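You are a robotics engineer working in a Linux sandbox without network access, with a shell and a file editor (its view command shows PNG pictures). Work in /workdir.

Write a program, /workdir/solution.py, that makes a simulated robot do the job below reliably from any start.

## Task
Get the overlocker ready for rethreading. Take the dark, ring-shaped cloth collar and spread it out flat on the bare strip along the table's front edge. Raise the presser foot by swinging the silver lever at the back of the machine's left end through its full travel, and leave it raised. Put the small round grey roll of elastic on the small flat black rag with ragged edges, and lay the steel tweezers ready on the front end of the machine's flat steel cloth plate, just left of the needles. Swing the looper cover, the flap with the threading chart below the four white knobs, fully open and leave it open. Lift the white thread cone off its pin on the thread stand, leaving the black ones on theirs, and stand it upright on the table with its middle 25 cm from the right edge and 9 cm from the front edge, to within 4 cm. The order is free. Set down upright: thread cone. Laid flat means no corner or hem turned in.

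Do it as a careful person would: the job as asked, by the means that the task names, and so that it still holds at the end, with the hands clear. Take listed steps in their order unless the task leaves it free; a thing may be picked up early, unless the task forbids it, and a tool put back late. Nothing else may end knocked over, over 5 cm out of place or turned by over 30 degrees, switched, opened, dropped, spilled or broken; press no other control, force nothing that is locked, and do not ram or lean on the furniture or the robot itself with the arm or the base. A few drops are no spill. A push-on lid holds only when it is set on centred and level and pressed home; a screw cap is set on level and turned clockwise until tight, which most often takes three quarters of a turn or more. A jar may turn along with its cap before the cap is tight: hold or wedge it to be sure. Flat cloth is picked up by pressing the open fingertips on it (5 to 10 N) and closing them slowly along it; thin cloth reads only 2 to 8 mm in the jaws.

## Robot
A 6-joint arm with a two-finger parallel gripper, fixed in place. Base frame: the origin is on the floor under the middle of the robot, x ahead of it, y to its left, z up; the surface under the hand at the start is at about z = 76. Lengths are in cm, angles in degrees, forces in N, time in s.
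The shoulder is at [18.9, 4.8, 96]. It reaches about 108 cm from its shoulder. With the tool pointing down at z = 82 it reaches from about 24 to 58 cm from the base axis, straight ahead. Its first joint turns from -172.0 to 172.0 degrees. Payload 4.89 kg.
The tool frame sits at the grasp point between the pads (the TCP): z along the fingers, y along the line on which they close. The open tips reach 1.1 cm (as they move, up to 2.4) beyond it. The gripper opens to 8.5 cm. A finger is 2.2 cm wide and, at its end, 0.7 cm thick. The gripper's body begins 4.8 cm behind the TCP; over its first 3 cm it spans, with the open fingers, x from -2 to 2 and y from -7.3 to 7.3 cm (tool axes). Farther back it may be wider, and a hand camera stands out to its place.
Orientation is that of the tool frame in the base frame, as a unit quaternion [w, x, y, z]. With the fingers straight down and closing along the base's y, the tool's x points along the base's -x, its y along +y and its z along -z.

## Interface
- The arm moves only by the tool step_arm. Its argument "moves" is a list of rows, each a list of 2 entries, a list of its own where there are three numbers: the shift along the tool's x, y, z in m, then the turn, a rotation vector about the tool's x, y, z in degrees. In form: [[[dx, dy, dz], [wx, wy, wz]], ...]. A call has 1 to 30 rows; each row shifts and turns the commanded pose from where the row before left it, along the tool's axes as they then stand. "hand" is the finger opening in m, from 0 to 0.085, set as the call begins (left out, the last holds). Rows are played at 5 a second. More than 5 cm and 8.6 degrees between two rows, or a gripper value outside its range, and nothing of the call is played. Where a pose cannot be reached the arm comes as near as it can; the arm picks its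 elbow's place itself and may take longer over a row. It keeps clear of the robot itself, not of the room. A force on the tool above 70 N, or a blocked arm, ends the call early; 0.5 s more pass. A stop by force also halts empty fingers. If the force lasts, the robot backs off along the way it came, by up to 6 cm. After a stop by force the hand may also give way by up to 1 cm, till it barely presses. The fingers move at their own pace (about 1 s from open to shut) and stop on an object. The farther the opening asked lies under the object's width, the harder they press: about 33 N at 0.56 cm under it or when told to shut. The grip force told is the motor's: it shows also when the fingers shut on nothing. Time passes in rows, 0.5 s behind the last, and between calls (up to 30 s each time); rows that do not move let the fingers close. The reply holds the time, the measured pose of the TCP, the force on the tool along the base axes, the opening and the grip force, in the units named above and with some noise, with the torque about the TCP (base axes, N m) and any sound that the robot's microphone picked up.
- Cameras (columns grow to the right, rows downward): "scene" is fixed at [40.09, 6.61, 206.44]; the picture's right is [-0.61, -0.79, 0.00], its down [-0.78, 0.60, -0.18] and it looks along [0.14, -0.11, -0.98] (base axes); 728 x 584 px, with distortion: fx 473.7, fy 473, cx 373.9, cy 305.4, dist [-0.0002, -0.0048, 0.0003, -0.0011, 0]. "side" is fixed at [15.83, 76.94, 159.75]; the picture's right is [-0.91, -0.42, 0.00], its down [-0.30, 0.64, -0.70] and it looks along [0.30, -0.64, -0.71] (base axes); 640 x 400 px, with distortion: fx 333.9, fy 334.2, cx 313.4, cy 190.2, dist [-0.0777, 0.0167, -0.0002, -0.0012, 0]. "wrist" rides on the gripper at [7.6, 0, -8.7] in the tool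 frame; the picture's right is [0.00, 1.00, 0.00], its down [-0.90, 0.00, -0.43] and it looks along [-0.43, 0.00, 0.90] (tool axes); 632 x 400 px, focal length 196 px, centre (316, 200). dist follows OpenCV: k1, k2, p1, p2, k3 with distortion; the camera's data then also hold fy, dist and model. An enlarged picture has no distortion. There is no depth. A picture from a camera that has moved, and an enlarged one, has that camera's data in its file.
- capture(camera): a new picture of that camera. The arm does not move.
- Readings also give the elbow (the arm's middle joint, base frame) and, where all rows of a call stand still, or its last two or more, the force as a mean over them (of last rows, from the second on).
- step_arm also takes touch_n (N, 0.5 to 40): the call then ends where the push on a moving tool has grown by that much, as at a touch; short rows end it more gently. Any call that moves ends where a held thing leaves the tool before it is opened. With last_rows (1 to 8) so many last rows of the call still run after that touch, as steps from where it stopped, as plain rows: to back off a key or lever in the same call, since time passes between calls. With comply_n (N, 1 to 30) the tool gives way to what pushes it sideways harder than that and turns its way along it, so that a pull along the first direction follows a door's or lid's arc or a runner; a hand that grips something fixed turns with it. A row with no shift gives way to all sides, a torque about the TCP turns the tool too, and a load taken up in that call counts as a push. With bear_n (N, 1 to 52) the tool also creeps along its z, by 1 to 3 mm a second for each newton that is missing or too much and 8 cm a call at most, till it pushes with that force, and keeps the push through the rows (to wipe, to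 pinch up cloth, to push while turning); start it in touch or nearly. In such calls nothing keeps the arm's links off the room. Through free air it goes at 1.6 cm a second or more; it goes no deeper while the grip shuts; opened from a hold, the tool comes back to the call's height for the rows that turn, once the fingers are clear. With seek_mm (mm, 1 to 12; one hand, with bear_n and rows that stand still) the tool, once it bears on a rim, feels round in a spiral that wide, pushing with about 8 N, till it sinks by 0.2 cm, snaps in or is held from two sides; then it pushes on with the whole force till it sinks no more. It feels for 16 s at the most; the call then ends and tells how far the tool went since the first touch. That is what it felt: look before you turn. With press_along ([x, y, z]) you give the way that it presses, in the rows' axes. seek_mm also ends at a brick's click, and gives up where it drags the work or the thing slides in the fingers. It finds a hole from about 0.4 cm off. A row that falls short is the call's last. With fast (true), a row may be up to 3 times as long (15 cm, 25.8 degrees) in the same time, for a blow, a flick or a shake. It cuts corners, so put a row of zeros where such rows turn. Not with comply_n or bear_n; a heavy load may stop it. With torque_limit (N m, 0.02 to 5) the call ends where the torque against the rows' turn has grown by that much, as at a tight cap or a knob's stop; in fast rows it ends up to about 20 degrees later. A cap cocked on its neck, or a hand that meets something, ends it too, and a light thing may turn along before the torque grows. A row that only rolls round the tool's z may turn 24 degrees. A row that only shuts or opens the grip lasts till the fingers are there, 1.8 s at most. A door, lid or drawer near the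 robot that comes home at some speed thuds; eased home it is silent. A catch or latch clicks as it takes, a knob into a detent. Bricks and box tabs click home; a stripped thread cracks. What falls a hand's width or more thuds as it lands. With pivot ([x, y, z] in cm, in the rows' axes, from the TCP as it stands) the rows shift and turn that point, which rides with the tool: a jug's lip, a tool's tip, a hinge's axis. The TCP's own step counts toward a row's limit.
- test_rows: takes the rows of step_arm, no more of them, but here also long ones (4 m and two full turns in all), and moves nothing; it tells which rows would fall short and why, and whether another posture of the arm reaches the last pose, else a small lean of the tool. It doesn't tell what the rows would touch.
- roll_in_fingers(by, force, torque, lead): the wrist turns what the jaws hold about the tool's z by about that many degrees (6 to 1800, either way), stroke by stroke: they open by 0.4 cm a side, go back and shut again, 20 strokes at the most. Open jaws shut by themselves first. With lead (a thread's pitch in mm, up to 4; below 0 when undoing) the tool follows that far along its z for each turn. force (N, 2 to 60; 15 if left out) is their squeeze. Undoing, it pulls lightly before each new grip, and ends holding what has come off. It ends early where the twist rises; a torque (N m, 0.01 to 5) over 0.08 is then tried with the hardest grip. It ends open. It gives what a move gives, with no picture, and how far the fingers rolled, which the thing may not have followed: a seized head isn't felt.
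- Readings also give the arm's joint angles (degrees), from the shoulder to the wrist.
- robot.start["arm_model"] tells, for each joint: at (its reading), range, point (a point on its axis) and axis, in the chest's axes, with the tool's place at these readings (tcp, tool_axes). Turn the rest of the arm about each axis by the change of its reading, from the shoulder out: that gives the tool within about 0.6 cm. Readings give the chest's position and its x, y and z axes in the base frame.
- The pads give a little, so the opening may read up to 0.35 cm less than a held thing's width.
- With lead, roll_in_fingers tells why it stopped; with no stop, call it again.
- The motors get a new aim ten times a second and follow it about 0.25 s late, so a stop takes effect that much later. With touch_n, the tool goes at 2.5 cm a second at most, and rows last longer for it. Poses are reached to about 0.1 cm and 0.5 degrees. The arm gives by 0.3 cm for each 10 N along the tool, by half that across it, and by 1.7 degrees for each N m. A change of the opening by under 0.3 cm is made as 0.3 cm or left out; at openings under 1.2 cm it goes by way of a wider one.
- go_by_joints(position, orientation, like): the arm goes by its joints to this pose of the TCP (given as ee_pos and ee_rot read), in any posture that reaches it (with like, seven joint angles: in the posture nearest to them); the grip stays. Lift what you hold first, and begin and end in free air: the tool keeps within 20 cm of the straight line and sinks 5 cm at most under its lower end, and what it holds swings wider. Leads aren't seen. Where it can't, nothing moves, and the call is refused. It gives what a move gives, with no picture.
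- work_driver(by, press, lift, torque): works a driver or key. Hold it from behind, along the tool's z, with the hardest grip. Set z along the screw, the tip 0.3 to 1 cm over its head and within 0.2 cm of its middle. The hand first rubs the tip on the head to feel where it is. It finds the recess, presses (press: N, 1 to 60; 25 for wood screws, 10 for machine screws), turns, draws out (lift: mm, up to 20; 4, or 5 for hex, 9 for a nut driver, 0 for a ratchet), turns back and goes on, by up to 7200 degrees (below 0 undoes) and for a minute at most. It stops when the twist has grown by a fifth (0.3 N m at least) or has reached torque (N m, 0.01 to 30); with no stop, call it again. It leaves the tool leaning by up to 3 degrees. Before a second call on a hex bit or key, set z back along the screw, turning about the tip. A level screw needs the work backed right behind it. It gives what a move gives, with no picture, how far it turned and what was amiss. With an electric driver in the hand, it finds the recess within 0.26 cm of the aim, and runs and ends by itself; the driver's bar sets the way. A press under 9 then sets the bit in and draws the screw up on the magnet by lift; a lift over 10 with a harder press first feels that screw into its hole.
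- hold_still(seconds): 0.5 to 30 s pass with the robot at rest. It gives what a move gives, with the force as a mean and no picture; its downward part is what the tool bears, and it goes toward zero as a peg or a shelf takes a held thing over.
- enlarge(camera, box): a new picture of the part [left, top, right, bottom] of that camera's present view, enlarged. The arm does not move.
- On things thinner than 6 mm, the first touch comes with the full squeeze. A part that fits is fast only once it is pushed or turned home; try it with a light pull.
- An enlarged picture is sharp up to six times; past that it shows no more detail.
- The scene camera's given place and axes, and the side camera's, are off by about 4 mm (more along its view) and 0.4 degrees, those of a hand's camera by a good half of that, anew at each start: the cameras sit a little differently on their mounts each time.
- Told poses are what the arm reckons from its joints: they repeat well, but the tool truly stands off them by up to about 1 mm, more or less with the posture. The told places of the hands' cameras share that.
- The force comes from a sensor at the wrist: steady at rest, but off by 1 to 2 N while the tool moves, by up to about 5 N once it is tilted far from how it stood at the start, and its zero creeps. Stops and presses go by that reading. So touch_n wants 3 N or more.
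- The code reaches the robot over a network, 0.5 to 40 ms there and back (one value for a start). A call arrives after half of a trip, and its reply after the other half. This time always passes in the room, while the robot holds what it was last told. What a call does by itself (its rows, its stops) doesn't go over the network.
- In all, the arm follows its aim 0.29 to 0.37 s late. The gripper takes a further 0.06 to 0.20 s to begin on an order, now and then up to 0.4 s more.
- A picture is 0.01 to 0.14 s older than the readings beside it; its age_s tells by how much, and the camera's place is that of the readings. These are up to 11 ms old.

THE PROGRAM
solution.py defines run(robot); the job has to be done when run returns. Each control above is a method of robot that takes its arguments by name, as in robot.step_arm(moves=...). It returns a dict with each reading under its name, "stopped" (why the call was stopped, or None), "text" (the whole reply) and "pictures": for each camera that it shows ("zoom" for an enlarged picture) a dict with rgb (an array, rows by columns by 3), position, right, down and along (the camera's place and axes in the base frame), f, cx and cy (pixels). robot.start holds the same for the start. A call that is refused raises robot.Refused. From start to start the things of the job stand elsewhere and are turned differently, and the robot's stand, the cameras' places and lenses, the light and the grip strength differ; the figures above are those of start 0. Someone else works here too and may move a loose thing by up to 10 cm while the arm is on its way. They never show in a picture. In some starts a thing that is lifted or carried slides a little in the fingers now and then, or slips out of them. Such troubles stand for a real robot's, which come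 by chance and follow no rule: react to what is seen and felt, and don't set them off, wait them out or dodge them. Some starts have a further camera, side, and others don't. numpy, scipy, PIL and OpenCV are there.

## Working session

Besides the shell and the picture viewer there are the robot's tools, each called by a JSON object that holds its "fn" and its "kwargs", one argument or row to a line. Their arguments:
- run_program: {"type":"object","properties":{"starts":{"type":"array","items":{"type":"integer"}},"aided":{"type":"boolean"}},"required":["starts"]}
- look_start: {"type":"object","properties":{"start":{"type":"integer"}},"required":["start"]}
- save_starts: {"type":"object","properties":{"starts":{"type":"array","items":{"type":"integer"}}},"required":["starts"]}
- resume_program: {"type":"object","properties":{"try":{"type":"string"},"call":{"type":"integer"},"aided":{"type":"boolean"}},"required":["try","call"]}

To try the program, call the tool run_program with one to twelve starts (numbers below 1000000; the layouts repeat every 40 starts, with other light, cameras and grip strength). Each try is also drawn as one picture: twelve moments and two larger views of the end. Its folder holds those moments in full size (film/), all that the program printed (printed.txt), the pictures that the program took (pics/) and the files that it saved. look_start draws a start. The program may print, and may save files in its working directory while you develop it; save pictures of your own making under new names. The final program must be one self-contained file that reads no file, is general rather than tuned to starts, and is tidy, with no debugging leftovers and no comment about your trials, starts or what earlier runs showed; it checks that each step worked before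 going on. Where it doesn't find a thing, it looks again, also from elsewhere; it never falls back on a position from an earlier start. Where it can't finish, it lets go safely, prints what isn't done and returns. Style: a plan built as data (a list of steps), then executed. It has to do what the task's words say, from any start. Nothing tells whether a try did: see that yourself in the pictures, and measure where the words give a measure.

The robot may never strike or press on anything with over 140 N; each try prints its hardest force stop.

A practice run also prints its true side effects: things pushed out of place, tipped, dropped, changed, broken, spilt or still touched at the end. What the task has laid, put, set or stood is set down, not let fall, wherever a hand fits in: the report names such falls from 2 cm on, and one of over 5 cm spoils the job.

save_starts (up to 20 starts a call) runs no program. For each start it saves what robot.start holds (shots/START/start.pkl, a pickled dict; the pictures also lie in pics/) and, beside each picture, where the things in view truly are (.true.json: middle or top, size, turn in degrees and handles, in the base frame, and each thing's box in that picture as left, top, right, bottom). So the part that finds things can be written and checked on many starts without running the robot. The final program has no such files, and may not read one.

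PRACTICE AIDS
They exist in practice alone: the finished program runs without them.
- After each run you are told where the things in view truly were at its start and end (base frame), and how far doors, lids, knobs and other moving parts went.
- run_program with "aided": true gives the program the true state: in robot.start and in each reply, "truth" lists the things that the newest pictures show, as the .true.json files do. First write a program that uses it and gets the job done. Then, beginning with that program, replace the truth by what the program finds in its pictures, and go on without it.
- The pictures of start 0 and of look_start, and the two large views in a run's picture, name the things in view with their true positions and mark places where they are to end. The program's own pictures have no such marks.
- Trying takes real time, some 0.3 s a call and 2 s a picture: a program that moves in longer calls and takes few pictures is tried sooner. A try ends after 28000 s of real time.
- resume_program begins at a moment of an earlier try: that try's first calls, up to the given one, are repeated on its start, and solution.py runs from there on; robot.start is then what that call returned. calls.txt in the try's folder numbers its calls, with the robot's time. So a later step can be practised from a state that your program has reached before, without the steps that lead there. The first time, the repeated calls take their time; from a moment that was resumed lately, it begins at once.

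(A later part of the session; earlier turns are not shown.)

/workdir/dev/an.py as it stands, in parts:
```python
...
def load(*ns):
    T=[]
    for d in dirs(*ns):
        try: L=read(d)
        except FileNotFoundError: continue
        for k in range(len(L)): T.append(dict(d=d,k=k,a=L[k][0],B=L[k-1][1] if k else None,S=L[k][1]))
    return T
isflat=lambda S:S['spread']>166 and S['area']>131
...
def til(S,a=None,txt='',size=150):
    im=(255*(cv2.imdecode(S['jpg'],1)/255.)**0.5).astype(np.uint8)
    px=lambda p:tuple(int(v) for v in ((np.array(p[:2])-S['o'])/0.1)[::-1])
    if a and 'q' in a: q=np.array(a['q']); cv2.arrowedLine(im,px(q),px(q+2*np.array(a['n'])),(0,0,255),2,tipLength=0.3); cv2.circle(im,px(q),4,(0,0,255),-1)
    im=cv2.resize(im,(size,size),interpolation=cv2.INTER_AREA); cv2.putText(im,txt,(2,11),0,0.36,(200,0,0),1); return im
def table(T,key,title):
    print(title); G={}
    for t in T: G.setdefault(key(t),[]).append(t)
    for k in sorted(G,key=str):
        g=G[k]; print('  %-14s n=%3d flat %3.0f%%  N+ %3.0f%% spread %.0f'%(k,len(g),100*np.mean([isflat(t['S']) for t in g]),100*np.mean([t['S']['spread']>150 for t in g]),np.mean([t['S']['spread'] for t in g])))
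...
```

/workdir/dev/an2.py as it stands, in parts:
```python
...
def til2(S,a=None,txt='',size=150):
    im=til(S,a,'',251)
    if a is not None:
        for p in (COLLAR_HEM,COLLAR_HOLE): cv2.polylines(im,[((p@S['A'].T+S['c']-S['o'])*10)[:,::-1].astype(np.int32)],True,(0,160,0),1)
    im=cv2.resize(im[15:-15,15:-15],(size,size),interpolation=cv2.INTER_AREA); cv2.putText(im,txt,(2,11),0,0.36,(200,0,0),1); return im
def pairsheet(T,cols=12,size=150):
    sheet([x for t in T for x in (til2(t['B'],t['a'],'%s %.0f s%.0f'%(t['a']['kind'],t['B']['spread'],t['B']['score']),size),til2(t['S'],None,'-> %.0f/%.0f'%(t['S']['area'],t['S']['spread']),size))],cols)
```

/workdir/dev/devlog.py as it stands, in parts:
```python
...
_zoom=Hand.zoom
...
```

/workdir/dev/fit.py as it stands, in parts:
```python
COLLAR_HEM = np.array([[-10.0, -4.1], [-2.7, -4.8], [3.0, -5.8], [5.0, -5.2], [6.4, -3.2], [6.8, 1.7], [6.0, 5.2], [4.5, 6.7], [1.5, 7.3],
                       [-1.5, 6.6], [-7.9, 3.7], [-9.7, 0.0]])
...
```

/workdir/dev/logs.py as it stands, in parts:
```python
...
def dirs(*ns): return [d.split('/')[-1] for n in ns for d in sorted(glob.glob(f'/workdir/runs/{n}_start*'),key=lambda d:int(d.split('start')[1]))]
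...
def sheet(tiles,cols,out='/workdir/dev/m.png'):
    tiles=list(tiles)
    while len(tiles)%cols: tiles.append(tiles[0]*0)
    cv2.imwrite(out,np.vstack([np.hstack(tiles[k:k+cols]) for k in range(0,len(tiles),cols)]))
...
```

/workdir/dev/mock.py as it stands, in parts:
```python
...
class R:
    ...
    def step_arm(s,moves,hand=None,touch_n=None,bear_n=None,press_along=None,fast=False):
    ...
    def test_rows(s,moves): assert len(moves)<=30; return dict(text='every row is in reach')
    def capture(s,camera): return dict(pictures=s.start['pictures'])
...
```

```bash
cd /workdir; head -30 runs/027_start2/log.txt | cut -c1-160; grep -n "" runs/027_start2/calls.txt | sed -n 48,56p | cut -c1-400; echo; grep -n -i "force on the tool\|stopped" runs/027_start18/calls.txt runs/027_start1/calls.txt| cut -c1-300 | head; sed -n 84,93p runs/027_start18/log.txt | cut -c1-150; ls runs/027_start0 runs/027_start0/pics | head -20
```

```text
STEP find the table and the machine
    find_table #0 (np.float64(-0.24999999999999933), np.float64(21.249999999991406), np.float64(-49.55000000000457))
      play 4 8.5  [20.03 62.57 38.93] F [0.2, 0.0, 0.1] op 8.51 t 2.5 
      play 9 None  [16.81 80.02 14.02] F [-0.7, 0.6, 0.8] op 8.51 t 5.0 
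    camera_offset #0 [ 0.07 -0.18  0.26]
      play 11 None  [29.74 44.91 28.59] F [-0.4, 2.2, 0.5] op 8.51 t 7.9 
    find_knobs #1 True
      play 1 None  [33.   45.08 27.74] F [-0.1, 1.9, 1.3] op 8.51 t 8.8 
      play 5 None  [34.64 50.53 27.76] F [-1.6, 2.0, -0.3] op 8.51 t 10.6 
    find_knobs #3 True
    find_knobs #3 True
CHECK find the table and the machine True
trial 2 Traceback (most recent call last):
  File "solution.py", line 1263, in trials
    cloth,S=snap(job); rec(a,S); hist.append((a,S)); a=choose(job,cloth,g,hist); job.seen['collar']=cloth.middle; globals()[a['kind']](job,cloth,a)
            ~~~~^^^^^
  File "solution.py", line 1182, in snap
    cloth=locate_collar(job); analyse(cloth); v=_H['cv']; P=grid(cloth.o+12.5,12.5,12.5,0.1,0.4)
  File "solution.py", line 763, in locate_collar
    found = find_collar(job.hand.look_down(spot, 13), spot, 13, job.table)
                        ~~~~~~~~~~~~~~~~~~^^^^^^^^^^
  File "solution.py", line 585, in look_down
    self.travel((place, axes))
    ~~~~~~~~~~~^^^^^^^^^^^^^^^
  File "solution.py", line 536, in travel
    self.move(*way, opening=opening)
    ~~~~~~~~~^^^^^^^^^^^^^^^^^^^^^^^
  File "solution.py", line 498, in move
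    raise Trouble("a pose was out of reach")
<run_path>.Trouble: a pose was out of reach
48:48 79.4 s step_arm
49:49 80.5 s step_arm
50:50 82.2 s step_arm
51:51 83.0 s step_arm
52:52 83.9 s step_arm
53:53 84.8 s step_arm
54:54 85.9 s step_arm
55:55 87.1 s step_arm
56:56 88.0 s step_arm


trial 49 Traceback (most recent call last):
  File "solution.py", line 1263, in trials
    cloth,S=snap(job); rec(a,S); hist.append((a,S)); a=choose(job,cloth,g,hist); job.seen['collar']=cloth.middle; globals()[a['kind']](job,cloth,a)
                                                                                                                  ~~~~~~~~~~~~~~~~~~~~^^^^^^^^^^^^^
  File "solution.py", line 1213, in relay
    lay3(job,np.sign(out@axes[:,1]),a['run'],a['speed'],a['sweep']*straight,a.get('tilt',0)*straight,-2+2*straight*a['fit'])
    ~~~~^^^^^^^^^^^^^^^^^^^^^^^^^^^^^^^^^^^^^^^^^^^^^^^^^^^^^^^^^^^^^^^^^^^^^^^^^^^^^^^^^^^^^^^^^^^^^^^^^^^^^^^^^^^^^^^^^^^^
  File "solution.py", line 1203, in lay3
    hand.lower(2); hand.release(2.4,press=4); hand.shift(4*UP)
runs/027_start0:
calls.txt
film
film.png
log.txt
log2.pkl
pics
printed.txt
solution.py
views.pkl

runs/027_start0/pics:
000_scene.json
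000_scene.png
000_side.json
000_side.png
000_wrist.json
000_wrist.png
004_zoom.json
004_zoom.png
```

```bash
cd /workdir/dev; cat > t1.py <<'E'
from an2 import *
T=[t for t in load('027') if t['B'] is not None and 'err' not in t['a']]
R=[t for t in T if t['a']['kind']=='relay' and isflat(t['B'])]
table(R,lambda t:t['a']['tilt'],'tilt'); table(R,lambda t:t['a']['phi'],'phi'); table(R,lambda t:t['a']['sweep'],'sweep'); table(R,lambda t:(t['a']['tilt'],t['a']['sweep']),'ts')
F=[t for t in load('027') if t['B'] is None]
sheet([til2(t['S'],None,'%s t%s %.0f s%.0f'%(t['d'][9:],t['a'].get('tilt'),t['S']['spread'],t['S']['score']),240) for t in F],5)
E
python t1.py
```

```text
tilt
  -30            n= 39 flat  79%  N+  85% spread 164
  0              n= 43 flat  65%  N+  77% spread 160
  30             n= 54 flat  35%  N+  44% spread 143
phi
  -15            n= 24 flat  46%  N+  50% spread 148
  0              n= 21 flat  48%  N+  67% spread 152
  15             n= 26 flat  54%  N+  77% spread 157
  30             n= 31 flat  45%  N+  48% spread 150
  8              n= 34 flat  85%  N+  85% spread 164
sweep
  0              n= 64 flat  59%  N+  70% spread 156
  6              n= 72 flat  56%  N+  62% spread 154
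ts
  (-30, 0)       n= 18 flat  83%  N+  89% spread 166
  (-30, 6)       n= 21 flat  76%  N+  81% spread 163
  (0, 0)         n= 22 flat  68%  N+  82% spread 162
  (0, 6)         n= 21 flat  62%  N+  71% spread 159
  (30, 0)        n= 24 flat  33%  N+  46% spread 142
  (30, 6)        n= 30 flat  37%  N+  43% spread 144
```

View /workdir/dev/m.png

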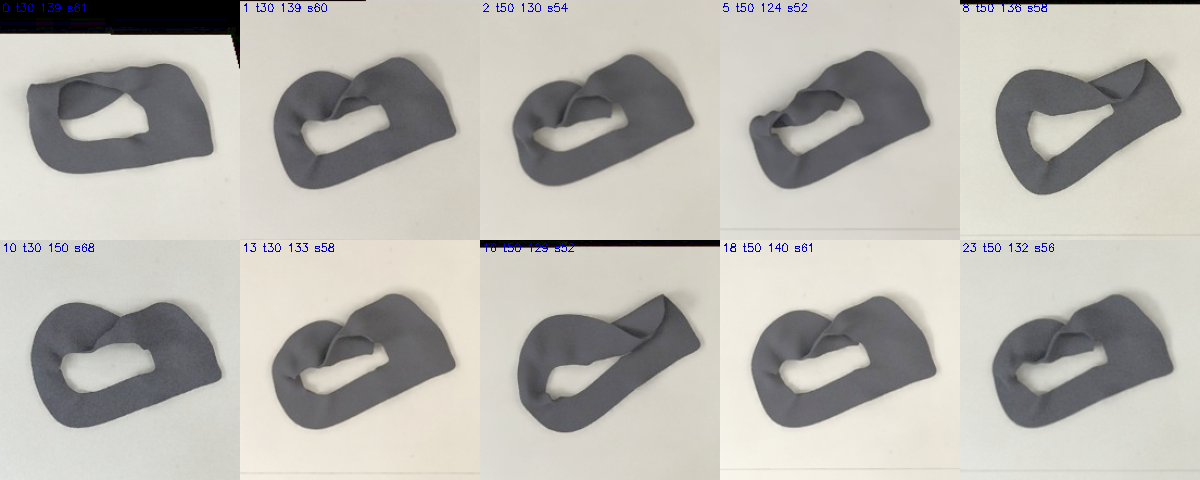

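```bash
cd /workdir/dev; cat > t1.py <<'E'
from an2 import *
T=[t for t in load('027') if t['B'] is not None and 'err' not in t['a']]
R=[t for t in T if t['a']['kind']=='relay' and not isflat(t['B']) and t['B']['score']>45]
print(len(R), [(t['a']['phi'],t['a']['tilt'],round(t['S']['spread'])) for t in R])
pairsheet(R,8,190)
E
python t1.py
```

```text
18 [(8, 30, 168), (15, 0, 119), (0, -30, 126), (15, 30, 127), (15, -30, 142), (8, 30, 127), (15, 0, 127), (15, 0, 168), (0, 0, 172), (0, 0, 156), (8, 30, 170), (8, 0, 172), (15, -30, 170), (0, 30, 96), (15, 30, 153), (15, 30, 144), (8, -30, 165), (0, 30, 104)]
```

View /workdir/dev/m.png

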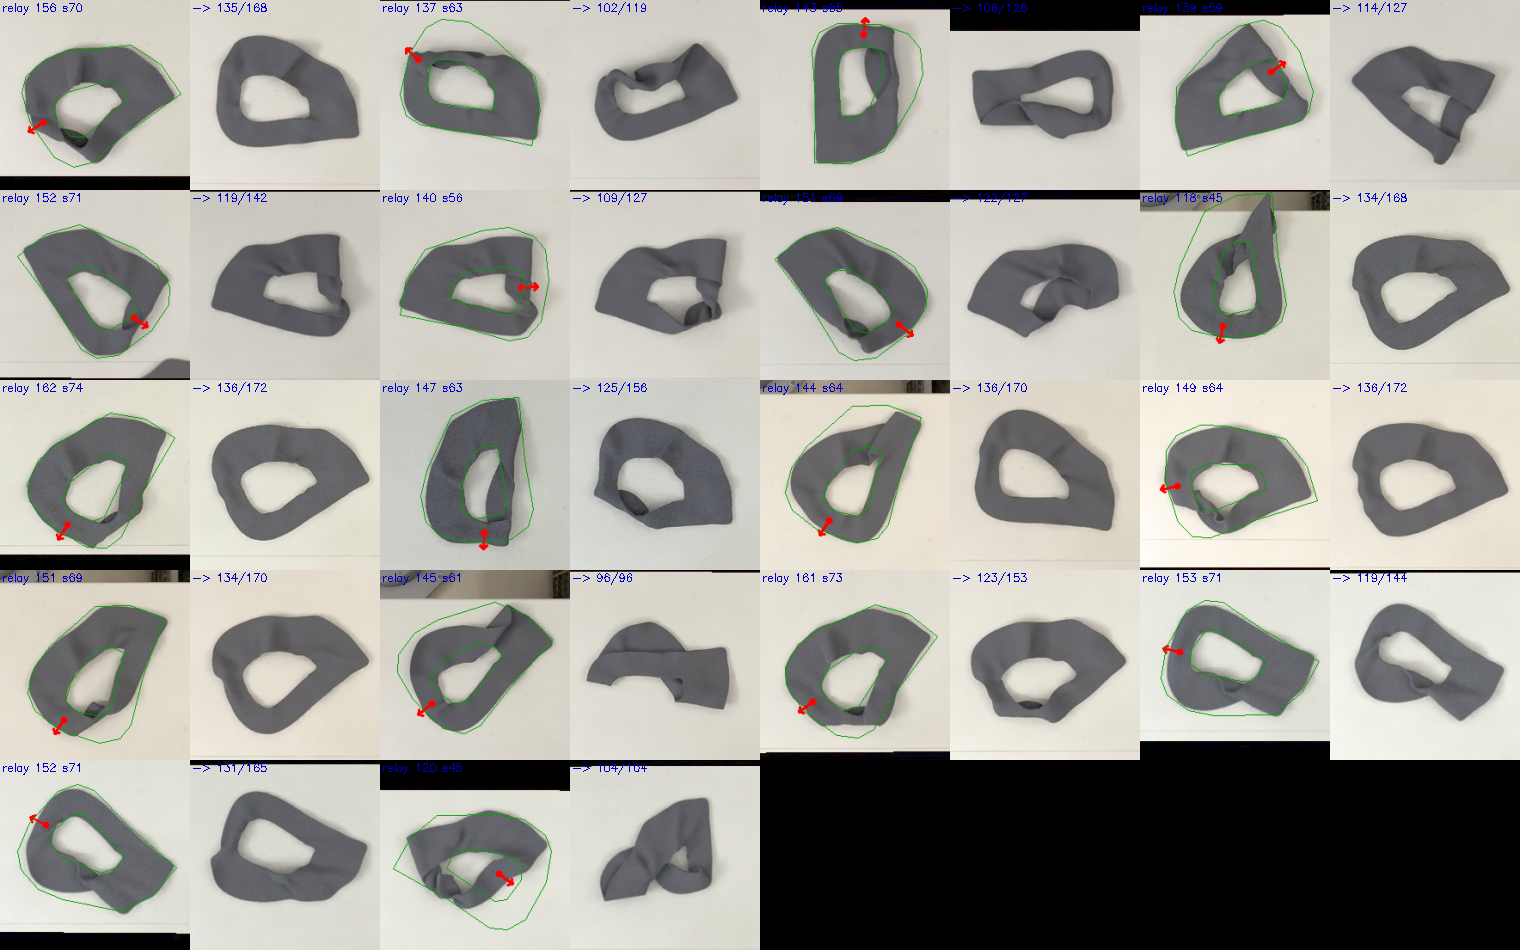

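```bash
cd /workdir/dev; cat > t1.py <<'E'
from an2 import *
for t in load('027'):
    e=t['a'].get('err','')
    if 'force' in e or 'reach' in e or 'left' in e: print(t['d'],t['k'],t['B']['t'],t['S']['t'],t['B']['mid'],{k:(np.round(v,1) if k in 'qn' else v) for k,v in t['a'].items()})
for d in ('027_start0','027_start16','027_start2'):
    T=[t for t in load('027') if t['d']==d]; print(d,len(T),T[-1]['S']['t'],T[-1]['S']['mid'],T[-1]['S']['truth'][0]['middle'] if T[-1]['S']['truth'] else None)
E
python t1.py; ls ../runs/027_start0/pics | tail -4;  ls ../runs/027_start16/pics | tail -3; ls ../runs/027_start0/pics | sed -n 20,60p | grep png | tr '\n' ' '
```

```text
027_start1 1 39.7 60.9 [-25.95674019  48.25218482   0.        ] {'kind': 'turn', 'inset': 1.0, 'extra': 1.5, 'press': 4, 'steps': 4, 'h': 0.6, 'rise': 0, 'v': 1.2, 'hem': 0.1, 'open': 1.4, 'lean': 40, 'up': 3, 'q': array([-25.9,  45.1,   0.2]), 'n': array([-2.7, -2. , -0. ]), 'op': 0.17, 'err': "Trouble('a pose was out of reach')"}
027_start1 51 823.1 838.2 [-27.94554691  46.51134173   0.        ] {'kind': 'spread', 'inset': 1.0, 'extra': 1.5, 'press': 2, 'steps': 4, 'h': 0.6, 'rise': 1.5, 'v': 1.2, 'hem': 0.1, 'open': 1.4, 'lean': 40, 'up': 3, 'q': array([-26.9,  45.7,   0. ]), 'n': array([-0.9, -0.5,  0. ]), 'err': "Trouble('stopped in row 7: the force on the tool passed its limit at 70 N (the readings are from after the stop); the commanded pose is now the measured one')"}
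027_start5 12 185.8 206.8 [-28.01060695  42.93646996   0.        ] {'kind': 'turn', 'inset': 1.5, 'extra': 3, 'press': 2, 'steps': 4, 'h': 0.6, 'rise': 3, 'v': 1.2, 'hem': 0.5, 'open': 1.4, 'lean': 0, 'up': 5, 'q': array([-32.2,  39.7,   0.2]), 'n': array([-2.1, -0.4, -0. ]), 'op': 0.12, 'err': "Trouble('stopped in row 5: the held thing left the tool; the commanded pose is now the measured one')"}
027_start18 25 474.1 494.8 [-27.18011131  48.66078781   0.        ] {'kind': 'turn', 'inset': 1.0, 'extra': 1.5, 'press': 4, 'steps': 4, 'h': 0.05, 'rise': 0, 'v': 1.2, 'hem': 0.5, 'open': 2.4, 'lean': 40, 'up': 5, 'q': array([-29.5,  45.9,   0.2]), 'n': array([-2.7, -1.4, -0. ]), 'op': 0.23, 'err': "Trouble('a pose was out of reach')"}
027_start18 50 915.0 943.3 [-25.00886774  48.93396438   0.        ] {'kind': 'relay', 'fit': 1, 'phi': 15, 'inset': 1.2, 'run': 1.8, 'speed': 2, 'sweep': 0, 'tilt': -30, 'q': array([-21.5,  43.9,   0.2]), 'n': array([ 0.5, -0.9,  0. ]), 'op': 0.27, 'err': "Trouble('stopped in row 4: the force on the tool passed its limit at 70 N (the readings are from after the stop); the commanded pose is now the measured one')"}
997_zoom.json
997_zoom.png
999_zoom.json
999_zoom.png
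993_zoom.png
999_zoom.json
999_zoom.png
038_zoom.png 046_zoom.png 054_zoom.png 061_zoom.png 073_zoom.png 075_zoom.png 082_zoom.png 090_zoom.png 092_zoom.png 094_zoom.png 096_zoom.png 098_zoom.png 1001_zoom.png 1003_zoom.png 1005_zoom.png 1011_zoom.png 1013_zoom.png 1016_zoom.png 1018_zoom.png 101_zoom.png 1020_zoom.png Traceback (most recent call last):
  File "/workdir/dev/t1.py", line 6, in <module>
    T=[t for t in load('027') if t['d']==d]; print(d,len(T),T[-1]['S']['t'],T[-1]['S']['mid'],T[-1]['S']['truth'][0]['middle'] if T[-1]['S']['truth'] else None)
                                                                                              ~~~~~~~~~~~~~~~~~~~~~~^^^^^^^^^^
KeyError: 'middle'
```

```bash
cd /workdir/dev; cat > t1.py <<'E'
from an2 import *
import cv2
ims=[]
for d,ns in (('027_start0',(54,61,73,75,82,90,92,94)),('027_start16',sorted(int(f.split('/')[-1][:-9]) for f in glob.glob('/workdir/runs/027_start16/pics/*_zoom.png'))[27:35])):
    for n in ns:
        im=cv2.imread(f'/workdir/runs/{d}/pics/{n:03d}_zoom.png'); o=np.zeros((250,380,3),np.uint8); s=min(380/im.shape[1],250/im.shape[0]); im=cv2.resize(im,None,fx=s,fy=s,interpolation=cv2.INTER_AREA)[:250,:380]; o[:im.shape[0],:im.shape[1]]=im; cv2.putText(o,f'{d} {n}',(2,12),0,0.45,(0,0,255),1); ims.append(o)
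sheet(ims,4)
for d in ('027_start0','027_start16','027_start2'):
    T=[t for t in load('027') if t['d']==d]; print(d,len(T),T[-1]['S']['t'],T[-1]['S']['mid'],T[-1]['a']['kind'])
E
python t1.py; awk '$2>30 && $2<62' ../runs/027_start2/calls.txt | tr '\n' ';'; echo; awk '$2>914 && $2<945' ../runs/027_start18/calls.txt | tr '\n' ';'; echo;  awk '$2>822 && $2<840' ../runs/027_start1/calls.txt | tr '\n' ';'
```

```text
027_start0 7 106.8 [-29.33378766  48.31857423   0.        ] centre
027_start16 25 386.9 [-29.11253774  49.06939323   0.        ] relay
027_start2 2 53.8 [-27.40088746  47.85336219   0.        ] sweep
18 32.6 s step_arm;19 37.0 s step_arm;20 38.4 s step_arm;21 40.3 s step_arm;22 41.4 s step_arm;23 43.0 s step_arm;24 43.0 s enlarge;25 46.4 s step_arm;26 48.3 s step_arm;27 50.2 s step_arm;28 51.3 s step_arm;29 53.8 s step_arm;30 53.8 s enlarge;31 56.5 s step_arm;32 58.4 s step_arm;33 59.6 s step_arm;34 61.7 s step_arm;
492 915.0 s step_arm;493 915.0 s enlarge;494 917.3 s step_arm;495 919.3 s step_arm;496 920.5 s step_arm;497 923.2 s step_arm;498 925.2 s step_arm;499 927.5 s step_arm;500 931.6 s step_arm;501 932.9 s step_arm;502 934.0 s step_arm;503 934.9 s step_arm;504 936.5 s step_arm;505 940.8 s step_arm;506 942.2 s step_arm;507 943.3 s step_arm;508 943.3 s enlarge;
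456 823.1 s step_arm;457 823.1 s enlarge;458 826.1 s step_arm;459 828.0 s step_arm;460 829.0 s step_arm;461 830.8 s step_arm;462 835.0 s step_arm;463 837.2 s step_arm;464 838.2 s step_arm;465 838.2 s enlarge;
```

View /workdir/dev/m.png

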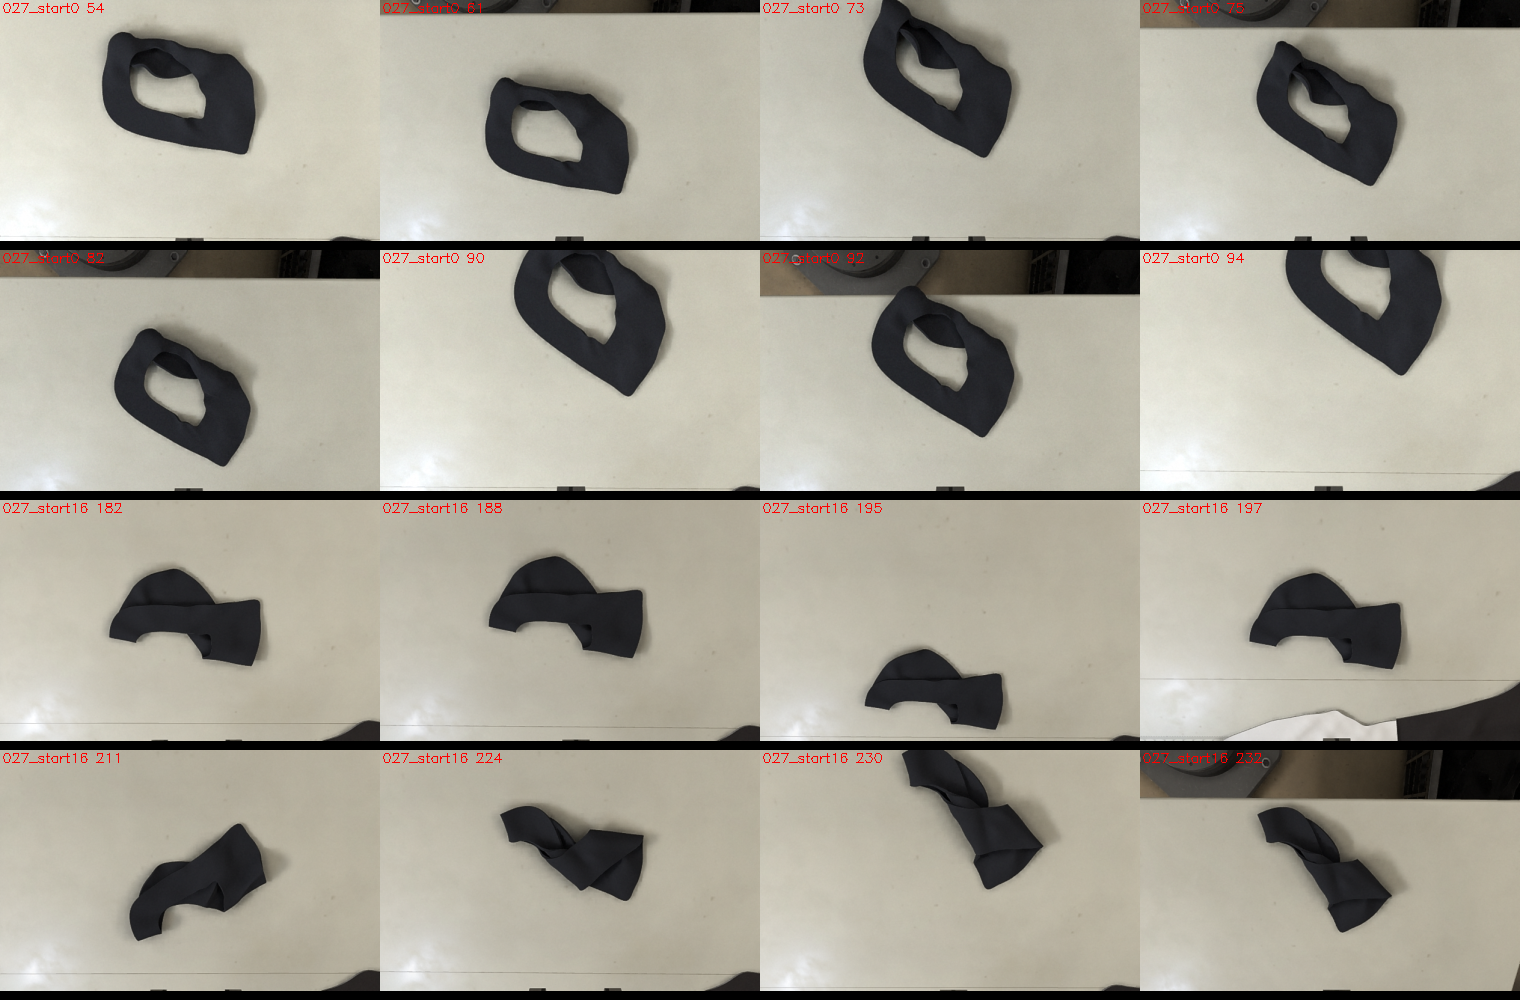

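```bash
cd /workdir; sed -n 31,44p runs/027_start2/calls.txt | tr '\n' ';'; cp solution.py dev/keep_h3.py; cat > solution.py <<'E'
import numpy as np
def run(robot):
    print(robot.start['text'])
    for m in ([[0,0,-0.02],[0,0,0]],[[0.02,0,0],[0,0,0]],[[0,0.02,0],[0,0,0]],[[0,0,0],[0,0,8]],[[0,0,0],[0,0,-8]]):
        print(m,robot.test_rows(moves=[m]*5)['text'][:300])
E
```

```text
31 56.5 s step_arm;32 58.4 s step_arm;33 59.6 s step_arm;34 61.7 s step_arm;35 64.4 s step_arm;36 66.1 s step_arm;37 67.5 s step_arm;38 68.4 s step_arm;39 69.5 s step_arm;40 71.2 s step_arm;41 72.1 s step_arm;42 72.9 s step_arm;43 73.8 s step_arm;44 74.9 s step_arm;
```

{"fn": "resume_program", "kwargs": {
  "try": "027_start2",
  "call": 35
}}

```text
start 2: the program ran to its end; ended at 64 s after 5 calls; force stops 0; side effects: collar is still touched; picture: runs/028_start2/film.png
truly, at the start (base frame, cm): collar middle [63.3, 18.1, 80.2], its own corners [[61.8, 20.7, 76.1], [60.1, 13.6, 77.1], [66.8, 13.4, 82.6], [68.8, 22.4, 76.3]], 67% lying open; sewing table front top [35.5, 11.0, 76.0], turned -90.0 degrees; foot lifter lever middle [83.0, 14.8, 95.0], turned to -0.0 degrees (shut 0.0, open 40.0); elastic roll middle [50.7, -4.0, 76.6], turned 68.0 degrees; rag middle [60.3, -27.3, 76.2], its own corners [[58.2, -18.6, 76.1], [55.3, -33.9, 76.2], [65.9, -34.8, 76.1], [64.4, -20.1, 76.1]], 100% lying open; tweezers middle [40.1, -7.6, 76.4], turned 164.0 degrees; cloth plate top [66.0, 13.0, 82.5], turned -90.0 degrees; looper cover middle [66.7, -3.4, 84.5], turned to -0.0 degrees (shut 0.0, open 80.0); part-used thread cone middle [78.2, -37.4, 98.4], turned -30.0 degrees; lamp head middle [65.2, 7.8, 108.6], turned to 0.0 degrees (shut -50.0, open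 50.0); foot pressure screw middle [75.8, 9.0, 100.6], turned to 0.0 degrees (shut -180.0, open 180.0); lamp neck middle [74.7, -3.2, 105.2], turned to 0.0 degrees (shut -25.0, open 70.0); left needle tension knob middle [65.8, 0.1, 93.7], turned to 0.0 degrees (shut -120.0, open 120.0); right needle tension knob middle [65.8, -3.1, 93.7], turned to 0.0 degrees (shut -120.0, open 120.0); oil plug middle [77.4, -0.5, 99.6], turned -90.0 degrees; machine thread middle [80.1, -5.2, 107.5]
truly, at the end (base frame, cm): collar middle [33.8, 39.3, 76.7], its own corners [[27.4, 42.9, 76.3], [30.8, 37.4, 76.1], [40.0, 35.5, 76.1], [34.7, 48.3, 76.1]], 88% lying open; sewing table front top [35.5, 11.0, 76.0], turned -90.0 degrees; foot lifter lever middle [83.0, 14.8, 95.0], turned to -0.0 degrees (shut 0.0, open 40.0); elastic roll middle [50.7, -4.0, 76.6], turned 68.0 degrees; rag middle [60.3, -27.3, 76.2], its own corners [[58.2, -18.6, 76.1], [55.3, -33.9, 76.2], [65.9, -34.8, 76.1], [64.4, -20.1, 76.1]], 100% lying open; tweezers middle [40.1, -7.6, 76.4], turned 164.0 degrees; cloth plate top [66.0, 13.0, 82.5], turned -90.0 degrees; looper cover middle [66.7, -3.4, 84.5], turned to -0.0 degrees (shut 0.0, open 80.0); part-used thread cone middle [78.2, -37.4, 98.4], turned -30.0 degrees; shirt front piece middle [66.5, 38.0, 76.3], its own corners [[54.1, 49.9, 76.3], [57.5, 26.7, 76.3], [83.1, 31.7, 76.1], [72.7, 47.2, 76.5]], 100% lying open; tweezers arm middle [40.5, -7.1, 76.4], turned to -0.0 degrees (shut 0.0, open 4.0)
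truly, parts that move: foot lifter lever turns from 0 (shut) to 40 (open) degrees: -0 at the start, -0 to -0 on the way, -0 at the end; looper cover turns from 0 (shut) to 80 (open) degrees: -0 at the start, -0 to -0 on the way, -0 at the end; lamp head turns from -50 (shut) to 50 (open) degrees: 0 at the start, 0 to 0 on the way, 0 at the end; foot pressure screw turns from -180 (shut) to 180 (open) degrees: 0 at the start, 0 to 0 on the way, 0 at the end; lamp neck turns from -25 (shut) to 70 (open) degrees: 0 at the start, 0 to 0 on the way, 0 at the end; left needle tension knob turns from -120 (shut) to 120 (open) degrees: 0 at the start, 0 to 0 on the way, 0 at the end; right needle tension knob turns from -120 (shut) to 120 (open) degrees: 0 at the start, 0 to 0 on the way, 0 at the end; upper looper tension knob turns from -120 (shut) to 120 (open) degrees: 0 at the start, 0 to 0 on the way, 0 at the end
clock: 64.4
ee_pos: [30.49, 34.49, 79.51]
ee_rot: [0.148, 0.407, 0.847, 0.306]
force: [0.2, 1.4, 0.7]
moment: [-0.24, 0.14, -0.08]
opening: 0.2
grasp_force: 37.1
joint angles: [34.8, 37.2, 0.0, 156.2, 233.2, 87.7, 87.0]
elbow: [26.69, 15.18, 129.8]
joints allow a turn about the tool's z of: [80.0, -260.0]
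chest position: [0.0, -0.01, 96.0]
chest axes: [[1.0, 0.0, 0.0], [0.0, 1.0, 0.0], [0.0, 0.0, 1.0]]
[[0, 0, -0.02], [0, 0, 0]] would fall short: row 2, 3, 4, 5 (row 2: the arm would meet the robot's body; short by 0.8 cm and 0.0 degrees; another posture of the arm reaches the last pose)
[[0.02, 0, 0], [0, 0, 0]] every row is in reach
[[0, 0.02, 0], [0, 0, 0]] every row is in reach
[[0, 0, 0], [0, 0, 8]] every row is in reach
[[0, 0, 0], [0, 0, -8]] every row is in reach
```

```bash
cd /workdir; cat > solution.py <<'E'
import numpy as np
def run(robot):
    print(robot.start['text'])
    r=robot.step_arm(moves=[[[0,0,0.032/7],[0,0,0]]]*7,touch_n=4); print(r['text'])
    r=robot.step_arm(moves=[[[0,0,0],[0,0,0]]]*2); print(r['text'])
    robot.capture(camera='wrist')
E
```

```text
(no output)
```

{"fn": "resume_program", "kwargs": {
  "try": "027_start1",
  "call": 458
}}

```text
start 1: the program ran to its end; ended at 829 s after 3 calls; force stops 1, the hardest at 70 N; side effects: none; picture: runs/029_start1/film.png
truly, at the start (base frame, cm): collar middle [63.3, -1.9, 80.2], its own corners [[61.8, 0.7, 76.1], [60.1, -6.4, 77.1], [66.8, -6.6, 82.6], [68.8, 2.5, 76.3]], 67% lying open; sewing table front top [35.5, -9.0, 76.0], turned -90.0 degrees; foot lifter lever middle [83.0, -5.2, 95.0], turned to -0.0 degrees (shut 0.0, open 40.0); elastic roll middle [53.8, -27.6, 76.6], turned -90.0 degrees; rag middle [60.3, -47.3, 76.2], its own corners [[58.2, -38.6, 76.1], [55.4, -53.9, 76.2], [66.0, -54.8, 76.1], [64.4, -40.1, 76.1]], 100% lying open; tweezers middle [46.3, -26.4, 76.4], turned -56.0 degrees; cloth plate top [66.0, -7.0, 82.5], turned -90.0 degrees; looper cover middle [66.7, -23.3, 84.5], turned to -0.0 degrees (shut 0.0, open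 80.0); part-used thread cone middle [78.2, -57.4, 98.4], turned -30.0 degrees; needle magnet middle [70.4, -36.5, 98.8], turned -70.0 degrees; machine thread middle [74.2, -35.7, 106.5]; lower looper tension knob middle [65.8, -29.5, 93.7], turned to 0.0 degrees (shut -120.0, open 120.0); upper looper tension knob middle [65.8, -26.3, 93.7], turned to 0.0 degrees (shut -120.0, open 120.0); lamp head middle [65.2, -12.2, 108.6], turned to 0.0 degrees (shut -50.0, open 50.0); right needle tension knob middle [65.8, -23.1, 93.7], turned to 0.0 degrees (shut -120.0, open 120.0)
truly, at the end (base frame, cm): collar middle [36.6, 21.0, 76.6], its own corners [[30.1, 23.8, 76.3], [34.7, 13.4, 76.1], [39.0, 20.8, 76.6], [35.9, 31.0, 76.1]], 100% lying open; sewing table front top [35.5, -9.0, 76.0], turned -90.0 degrees; foot lifter lever middle [83.0, -5.2, 95.0], turned to -0.0 degrees (shut 0.0, open 40.0); elastic roll middle [53.8, -27.6, 76.6], turned -90.0 degrees; rag middle [60.3, -47.3, 76.2], its own corners [[58.2, -38.6, 76.1], [55.4, -53.9, 76.2], [66.0, -54.8, 76.1], [64.4, -40.1, 76.1]], 100% lying open; tweezers middle [46.3, -26.4, 76.4], turned -56.0 degrees; cloth plate top [66.0, -7.0, 82.5], turned -90.0 degrees; looper cover middle [66.7, -23.3, 84.5], turned to -0.0 degrees (shut 0.0, open 80.0); part-used thread cone middle [78.2, -57.4, 98.4], turned -30.0 degrees; shirt front piece middle [66.5, 18.0, 76.3], its own corners [[54.1, 29.9, 76.3], [57.5, 6.8, 76.3], [83.1, 11.8, 76.1], [72.7, 27.2, 76.5]], 100% lying open
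truly, parts that move: foot lifter lever turns from 0 (shut) to 40 (open) degrees: -0 at the start, -0 to -0 on the way, -0 at the end; looper cover turns from 0 (shut) to 80 (open) degrees: -0 at the start, -0 to -0 on the way, -0 at the end; lower looper tension knob turns from -120 (shut) to 120 (open) degrees: 0 at the start, 0 to 0 on the way, 0 at the end; upper looper tension knob turns from -120 (shut) to 120 (open) degrees: 0 at the start, 0 to 0 on the way, 0 at the end; lamp head turns from -50 (shut) to 50 (open) degrees: 0 at the start, 0 to 0 on the way, 0 at the end; right needle tension knob turns from -120 (shut) to 120 (open) degrees: 0 at the start, 0 to 0 on the way, 0 at the end; needle bar slides from 0 (shut) to 20 (open) mm: 0 at the start, 0 to 0 on the way, 0 at the end; tweezers arm turns from 0 (shut) to 4 (open) degrees: -0 at the start, -0 to -0 on the way, -0 at the end
clock: 826.1
ee_pos: [36.69, 20.81, 80.68]
ee_rot: [0.001, 0.496, 0.868, -0.003]
force: [0.4, 1.1, 0.1]
moment: [-0.17, 0.06, 0.0]
opening: 0.0
grasp_force: 22.3
joint angles: [13.2, 5.6, 0.0, 142.7, 148.1, 90.4, 72.7]
elbow: [9.88, 1.6, 138.31]
joints allow a turn about the tool's z of: [100.0, -240.0]
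chest position: [0.02, -0.0, 96.02]
chest axes: [[1.0, 0.0, 0.0], [0.0, 1.0, 0.0], [0.0, 0.0, 1.0]]
clock: 828.0
ee_pos: [36.72, 20.82, 78.4]
ee_rot: [0.0, 0.495, 0.869, -0.003]
force: [0.8, 0.5, 0.3]
moment: [-0.09, 0.12, -0.01]
opening: 0.0
grasp_force: 22.4
joint angles: [13.2, 10.2, 0.0, 143.7, 153.7, 90.3, 72.5]
elbow: [13.19, 2.4, 137.79]
joints allow a turn about the tool's z of: [100.0, -240.0]
chest position: [0.02, -0.0, 96.02]
chest axes: [[1.0, 0.0, 0.0], [0.0, 1.0, 0.0], [0.0, 0.0, 1.0]]
stops so far: 1, the hardest at 70 N
stopped in row 7: the force on the tool passed its limit at 70 N (the readings are from after the stop); the commanded pose is now the measured one
clock: 829.0
ee_pos: [36.71, 20.81, 78.4]
ee_rot: [0.001, 0.495, 0.869, -0.003]
force: [0.7, 1.3, 0.0]
mean force: [0.51, 0.85, -0.03]
moment: [-0.2, 0.11, -0.01]
opening: 0.0
grasp_force: 22.2
joint angles: [13.2, 10.2, 0.0, 143.8, 153.8, 90.3, 72.5]
elbow: [13.1, 2.39, 137.8]
joints allow a turn about the tool's z of: [100.0, -240.0]
chest position: [0.02, -0.0, 96.02]
chest axes: [[1.0, 0.0, 0.0], [0.0, 1.0, 0.0], [0.0, 0.0, 1.0]]
stops so far: 1, the hardest at 70 N
```

```bash
cd /workdir/dev; cat > t1.py <<'E'
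from an2 import *
T=[t for t in load('026','027')]
F=[t for t in T if isflat(t['S'])]
print(len(F),'lack pct',np.percentile([t['S']['lack'] for t in F],[10,50,75,90,97,100]).round(2),'score',np.percentile([t['S']['score'] for t in F],[0,3,10,50,90]).round(1))
for d in dirs('026','027'):
    g=[t['S'] for t in F if t['d']==d]
    if g: print(d,len(g),'area',np.percentile([s['area'] for s in g],[0,50,100]).round(1),'spread',np.percentile([s['spread'] for s in g],[0,50,100]).round(1))
a=sorted(F,key=lambda t:-t['S']['lack'])[:12]+sorted(F,key=lambda t:t['S']['area'])[:12]
N=[t for t in T if not isflat(t['S']) and t['S']['spread']>160]
a+=N[::max(1,len(N)//12)][:12]
sheet([til2(t['S'],None,'%s %.0f/%.0f s%.0f l%.1f'%(t['a']['kind'][:2],t['S']['area'],t['S']['spread'],t['S']['score'],t['S']['lack']),250) for t in a],6)
E
python t1.py
```

```text
216 lack pct [0.23 0.39 0.49 0.63 0.81 1.08] score [74.2 78.7 80.6 83.4 86. ]
026_start0 3 area [136.6 138.4 138.8] spread [172.7 173.7 176. ]
026_start1 13 area [132.3 134.5 137.4] spread [166.5 168.4 172.8]
026_start2 9 area [131.1 133.8 135.5] spread [166.  168.8 170.8]
026_start5 13 area [134.1 135.3 136.8] spread [166.  168.3 173.2]
026_start8 8 area [132.  133.3 135.9] spread [166.4 167.4 171.5]
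026_start10 8 area [134.6 138.3 139. ] spread [169.7 173.6 175.5]
026_start16 8 area [134.7 136.8 138.3] spread [168.7 172.2 173.3]
026_start18 11 area [131.1 134.5 137.1] spread [166.  168.8 172.2]
026_start23 4 area [133.4 134.9 136.7] spread [168.2 171.3 172. ]
027_start1 27 area [132.9 136.4 138.4] spread [166.4 170.6 174.7]
027_start5 8 area [135.3 136.  137.8] spread [170.7 172.3 174.3]
027_start8 17 area [131.8 136.3 138.2] spread [166.  171.9 174.2]
027_start10 31 area [131.7 136.3 138.4] spread [166.9 171.7 176.1]
027_start13 18 area [132.3 135.7 137.7] spread [166.3 171.4 174.4]
027_start16 2 area [136.2 136.2 136.3] spread [168.6 170.1 171.6]
027_start18 24 area [132.1 135.5 137.6] spread [166.3 171.3 174.3]
027_start23 12 area [132.8 133.8 135.4] spread [167.3 169.5 172.8]
```

View /workdir/dev/m.png

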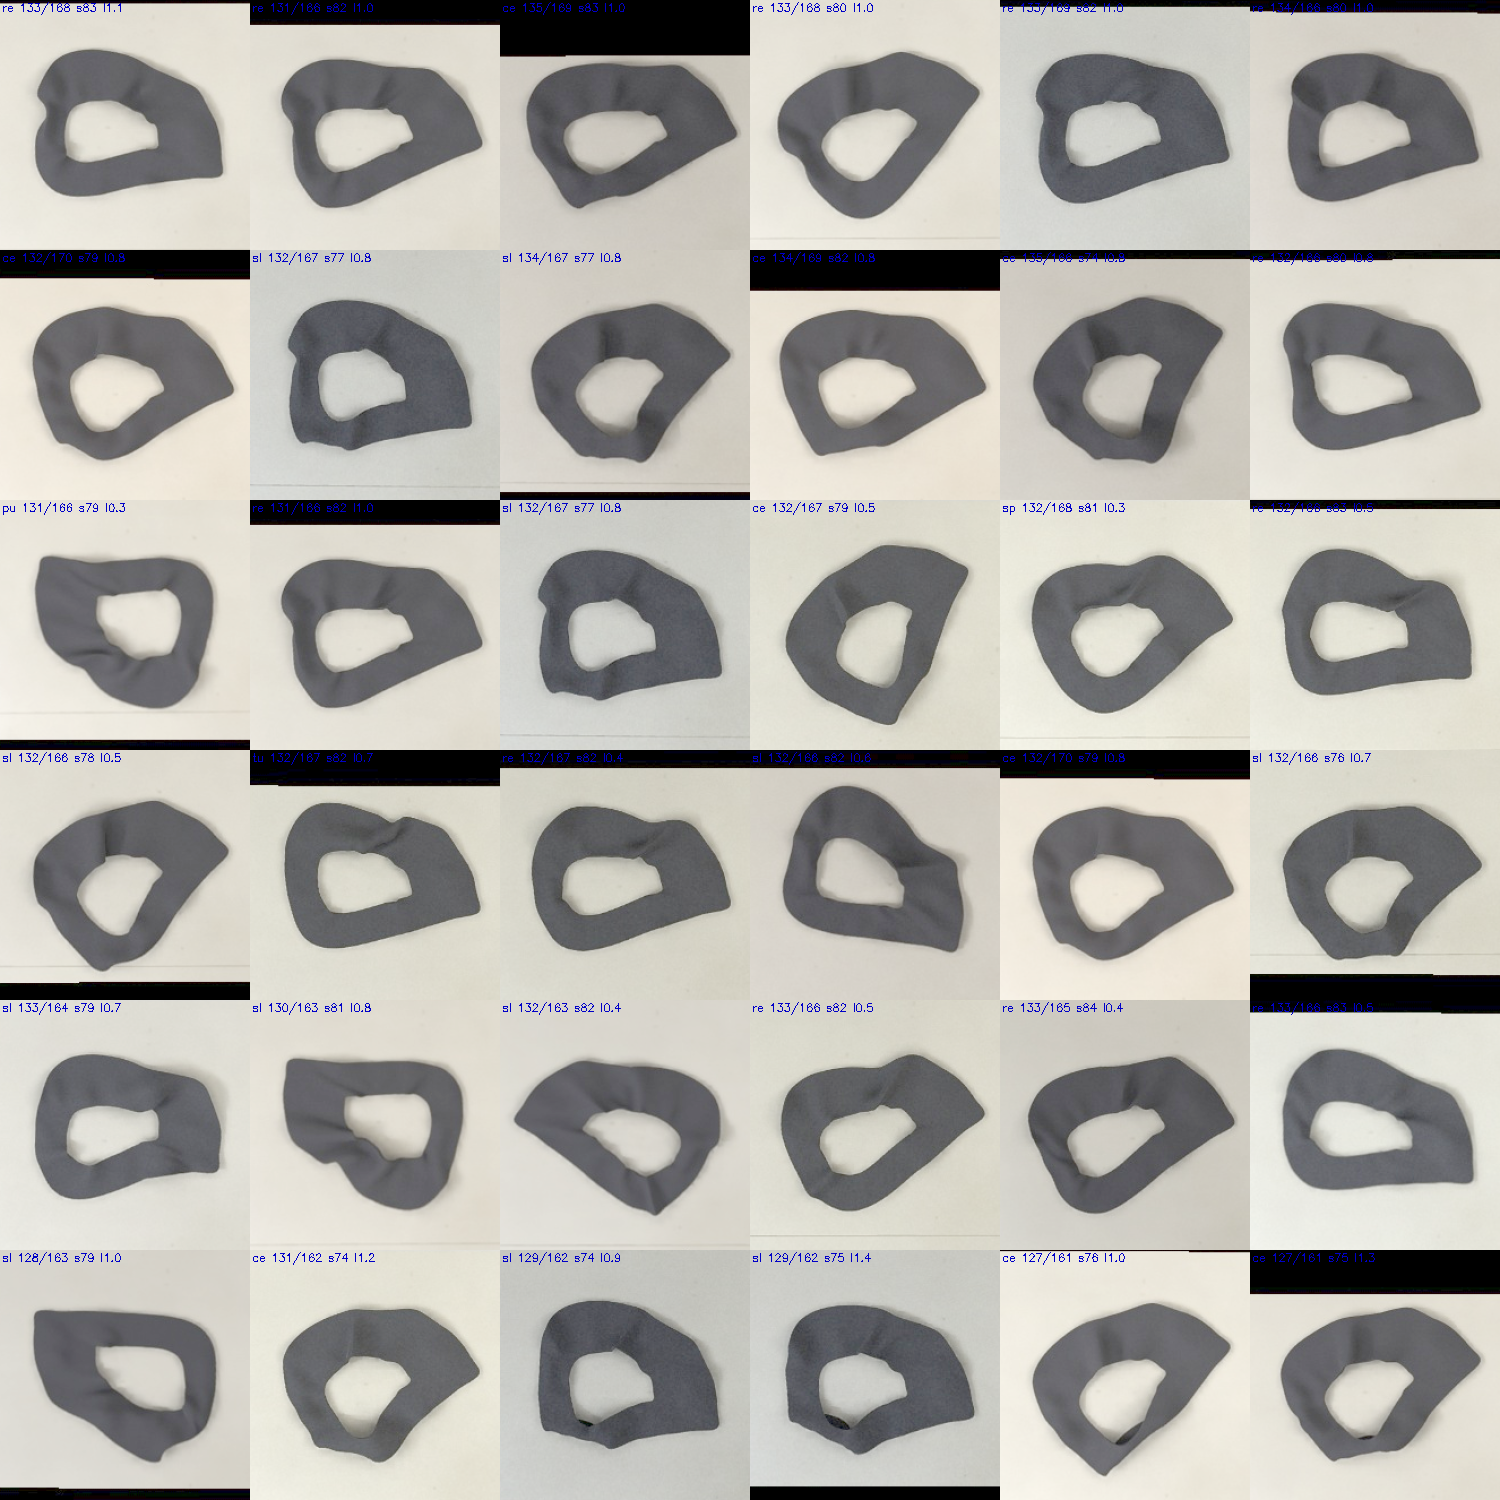

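```bash
cd /workdir/dev; cat > t1.py <<'E'
from an2 import *
from scipy import ndimage
import pickle
T=[t for t in load('026','027')]
F=[t for t in T if t['S']['spread']>160]
def outline(S):
    g=cv2.imdecode(S['jpg'],1).mean(2); m=(g<0.45*np.percentile(g,75))&(g>3); lab,n=ndimage.label(m); 
    c=ndimage.binary_fill_holes(lab==np.argmax(np.bincount(lab[60:190,60:190].ravel())[1:])+1)
    p=max(cv2.findContours(c.astype(np.uint8),cv2.RETR_EXTERNAL,cv2.CHAIN_APPROX_NONE)[0],key=len)[:,0,::-1]/10+S['o']
    p=ndimage.gaussian_filter1d(p,2,axis=0,mode='wrap'); s=np.r_[0,np.cumsum(np.linalg.norm(np.diff(np.vstack([p,p[:1]]),axis=0),axis=1))]
    u=np.arange(0,s[-1],0.1); return np.c_[[np.interp(u,s,np.r_[p[:,k],p[0,k]]) for k in (0,1)]].T
for t in F:
    S=t['S']; p=outline(S); d=np.linalg.norm(ndimage.gaussian_filter1d(p,3,axis=0,mode='wrap')*0+p-2*ndimage.gaussian_filter1d(p,7,axis=0,mode='wrap')+ndimage.gaussian_filter1d(p,10,axis=0,mode='wrap'),axis=1)
    tip=COLLAR_HEM[0]@S['A'].T+S['c']; k=np.linalg.norm(p-tip,axis=1)>2.5
    S['kink']=d[k].max(); S['kp']=p[k][d[k].argmax()]
print(np.percentile([t['S']['kink'] for t in F if isflat(t['S'])],[5,25,50,75,90,100]).round(3))
F=[t for t in F if isflat(t['S'])]
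F.sort(key=lambda t:-t['S']['kink'])
a=F[:72:2]
sheet([til(t['S'],dict(q=t['S']['kp'],n=[0,0]),'%s %.0f/%.0f s%.0f l%.1f k%.3f'%(t['a']['kind'][:2],t['S']['area'],t['S']['spread'],t['S']['score'],t['S']['lack'],t['S']['kink']),250) for t in a],6)
pickle.dump([(t['a']['kind'],{k:t['S'][k] for k in ('area','spread','score','lack','kink')}) for t in F],open('/tmp/F.pkl','wb'))
E
python t1.py
```

```text
[0.028 0.036 0.045 0.063 0.089 0.143]
```

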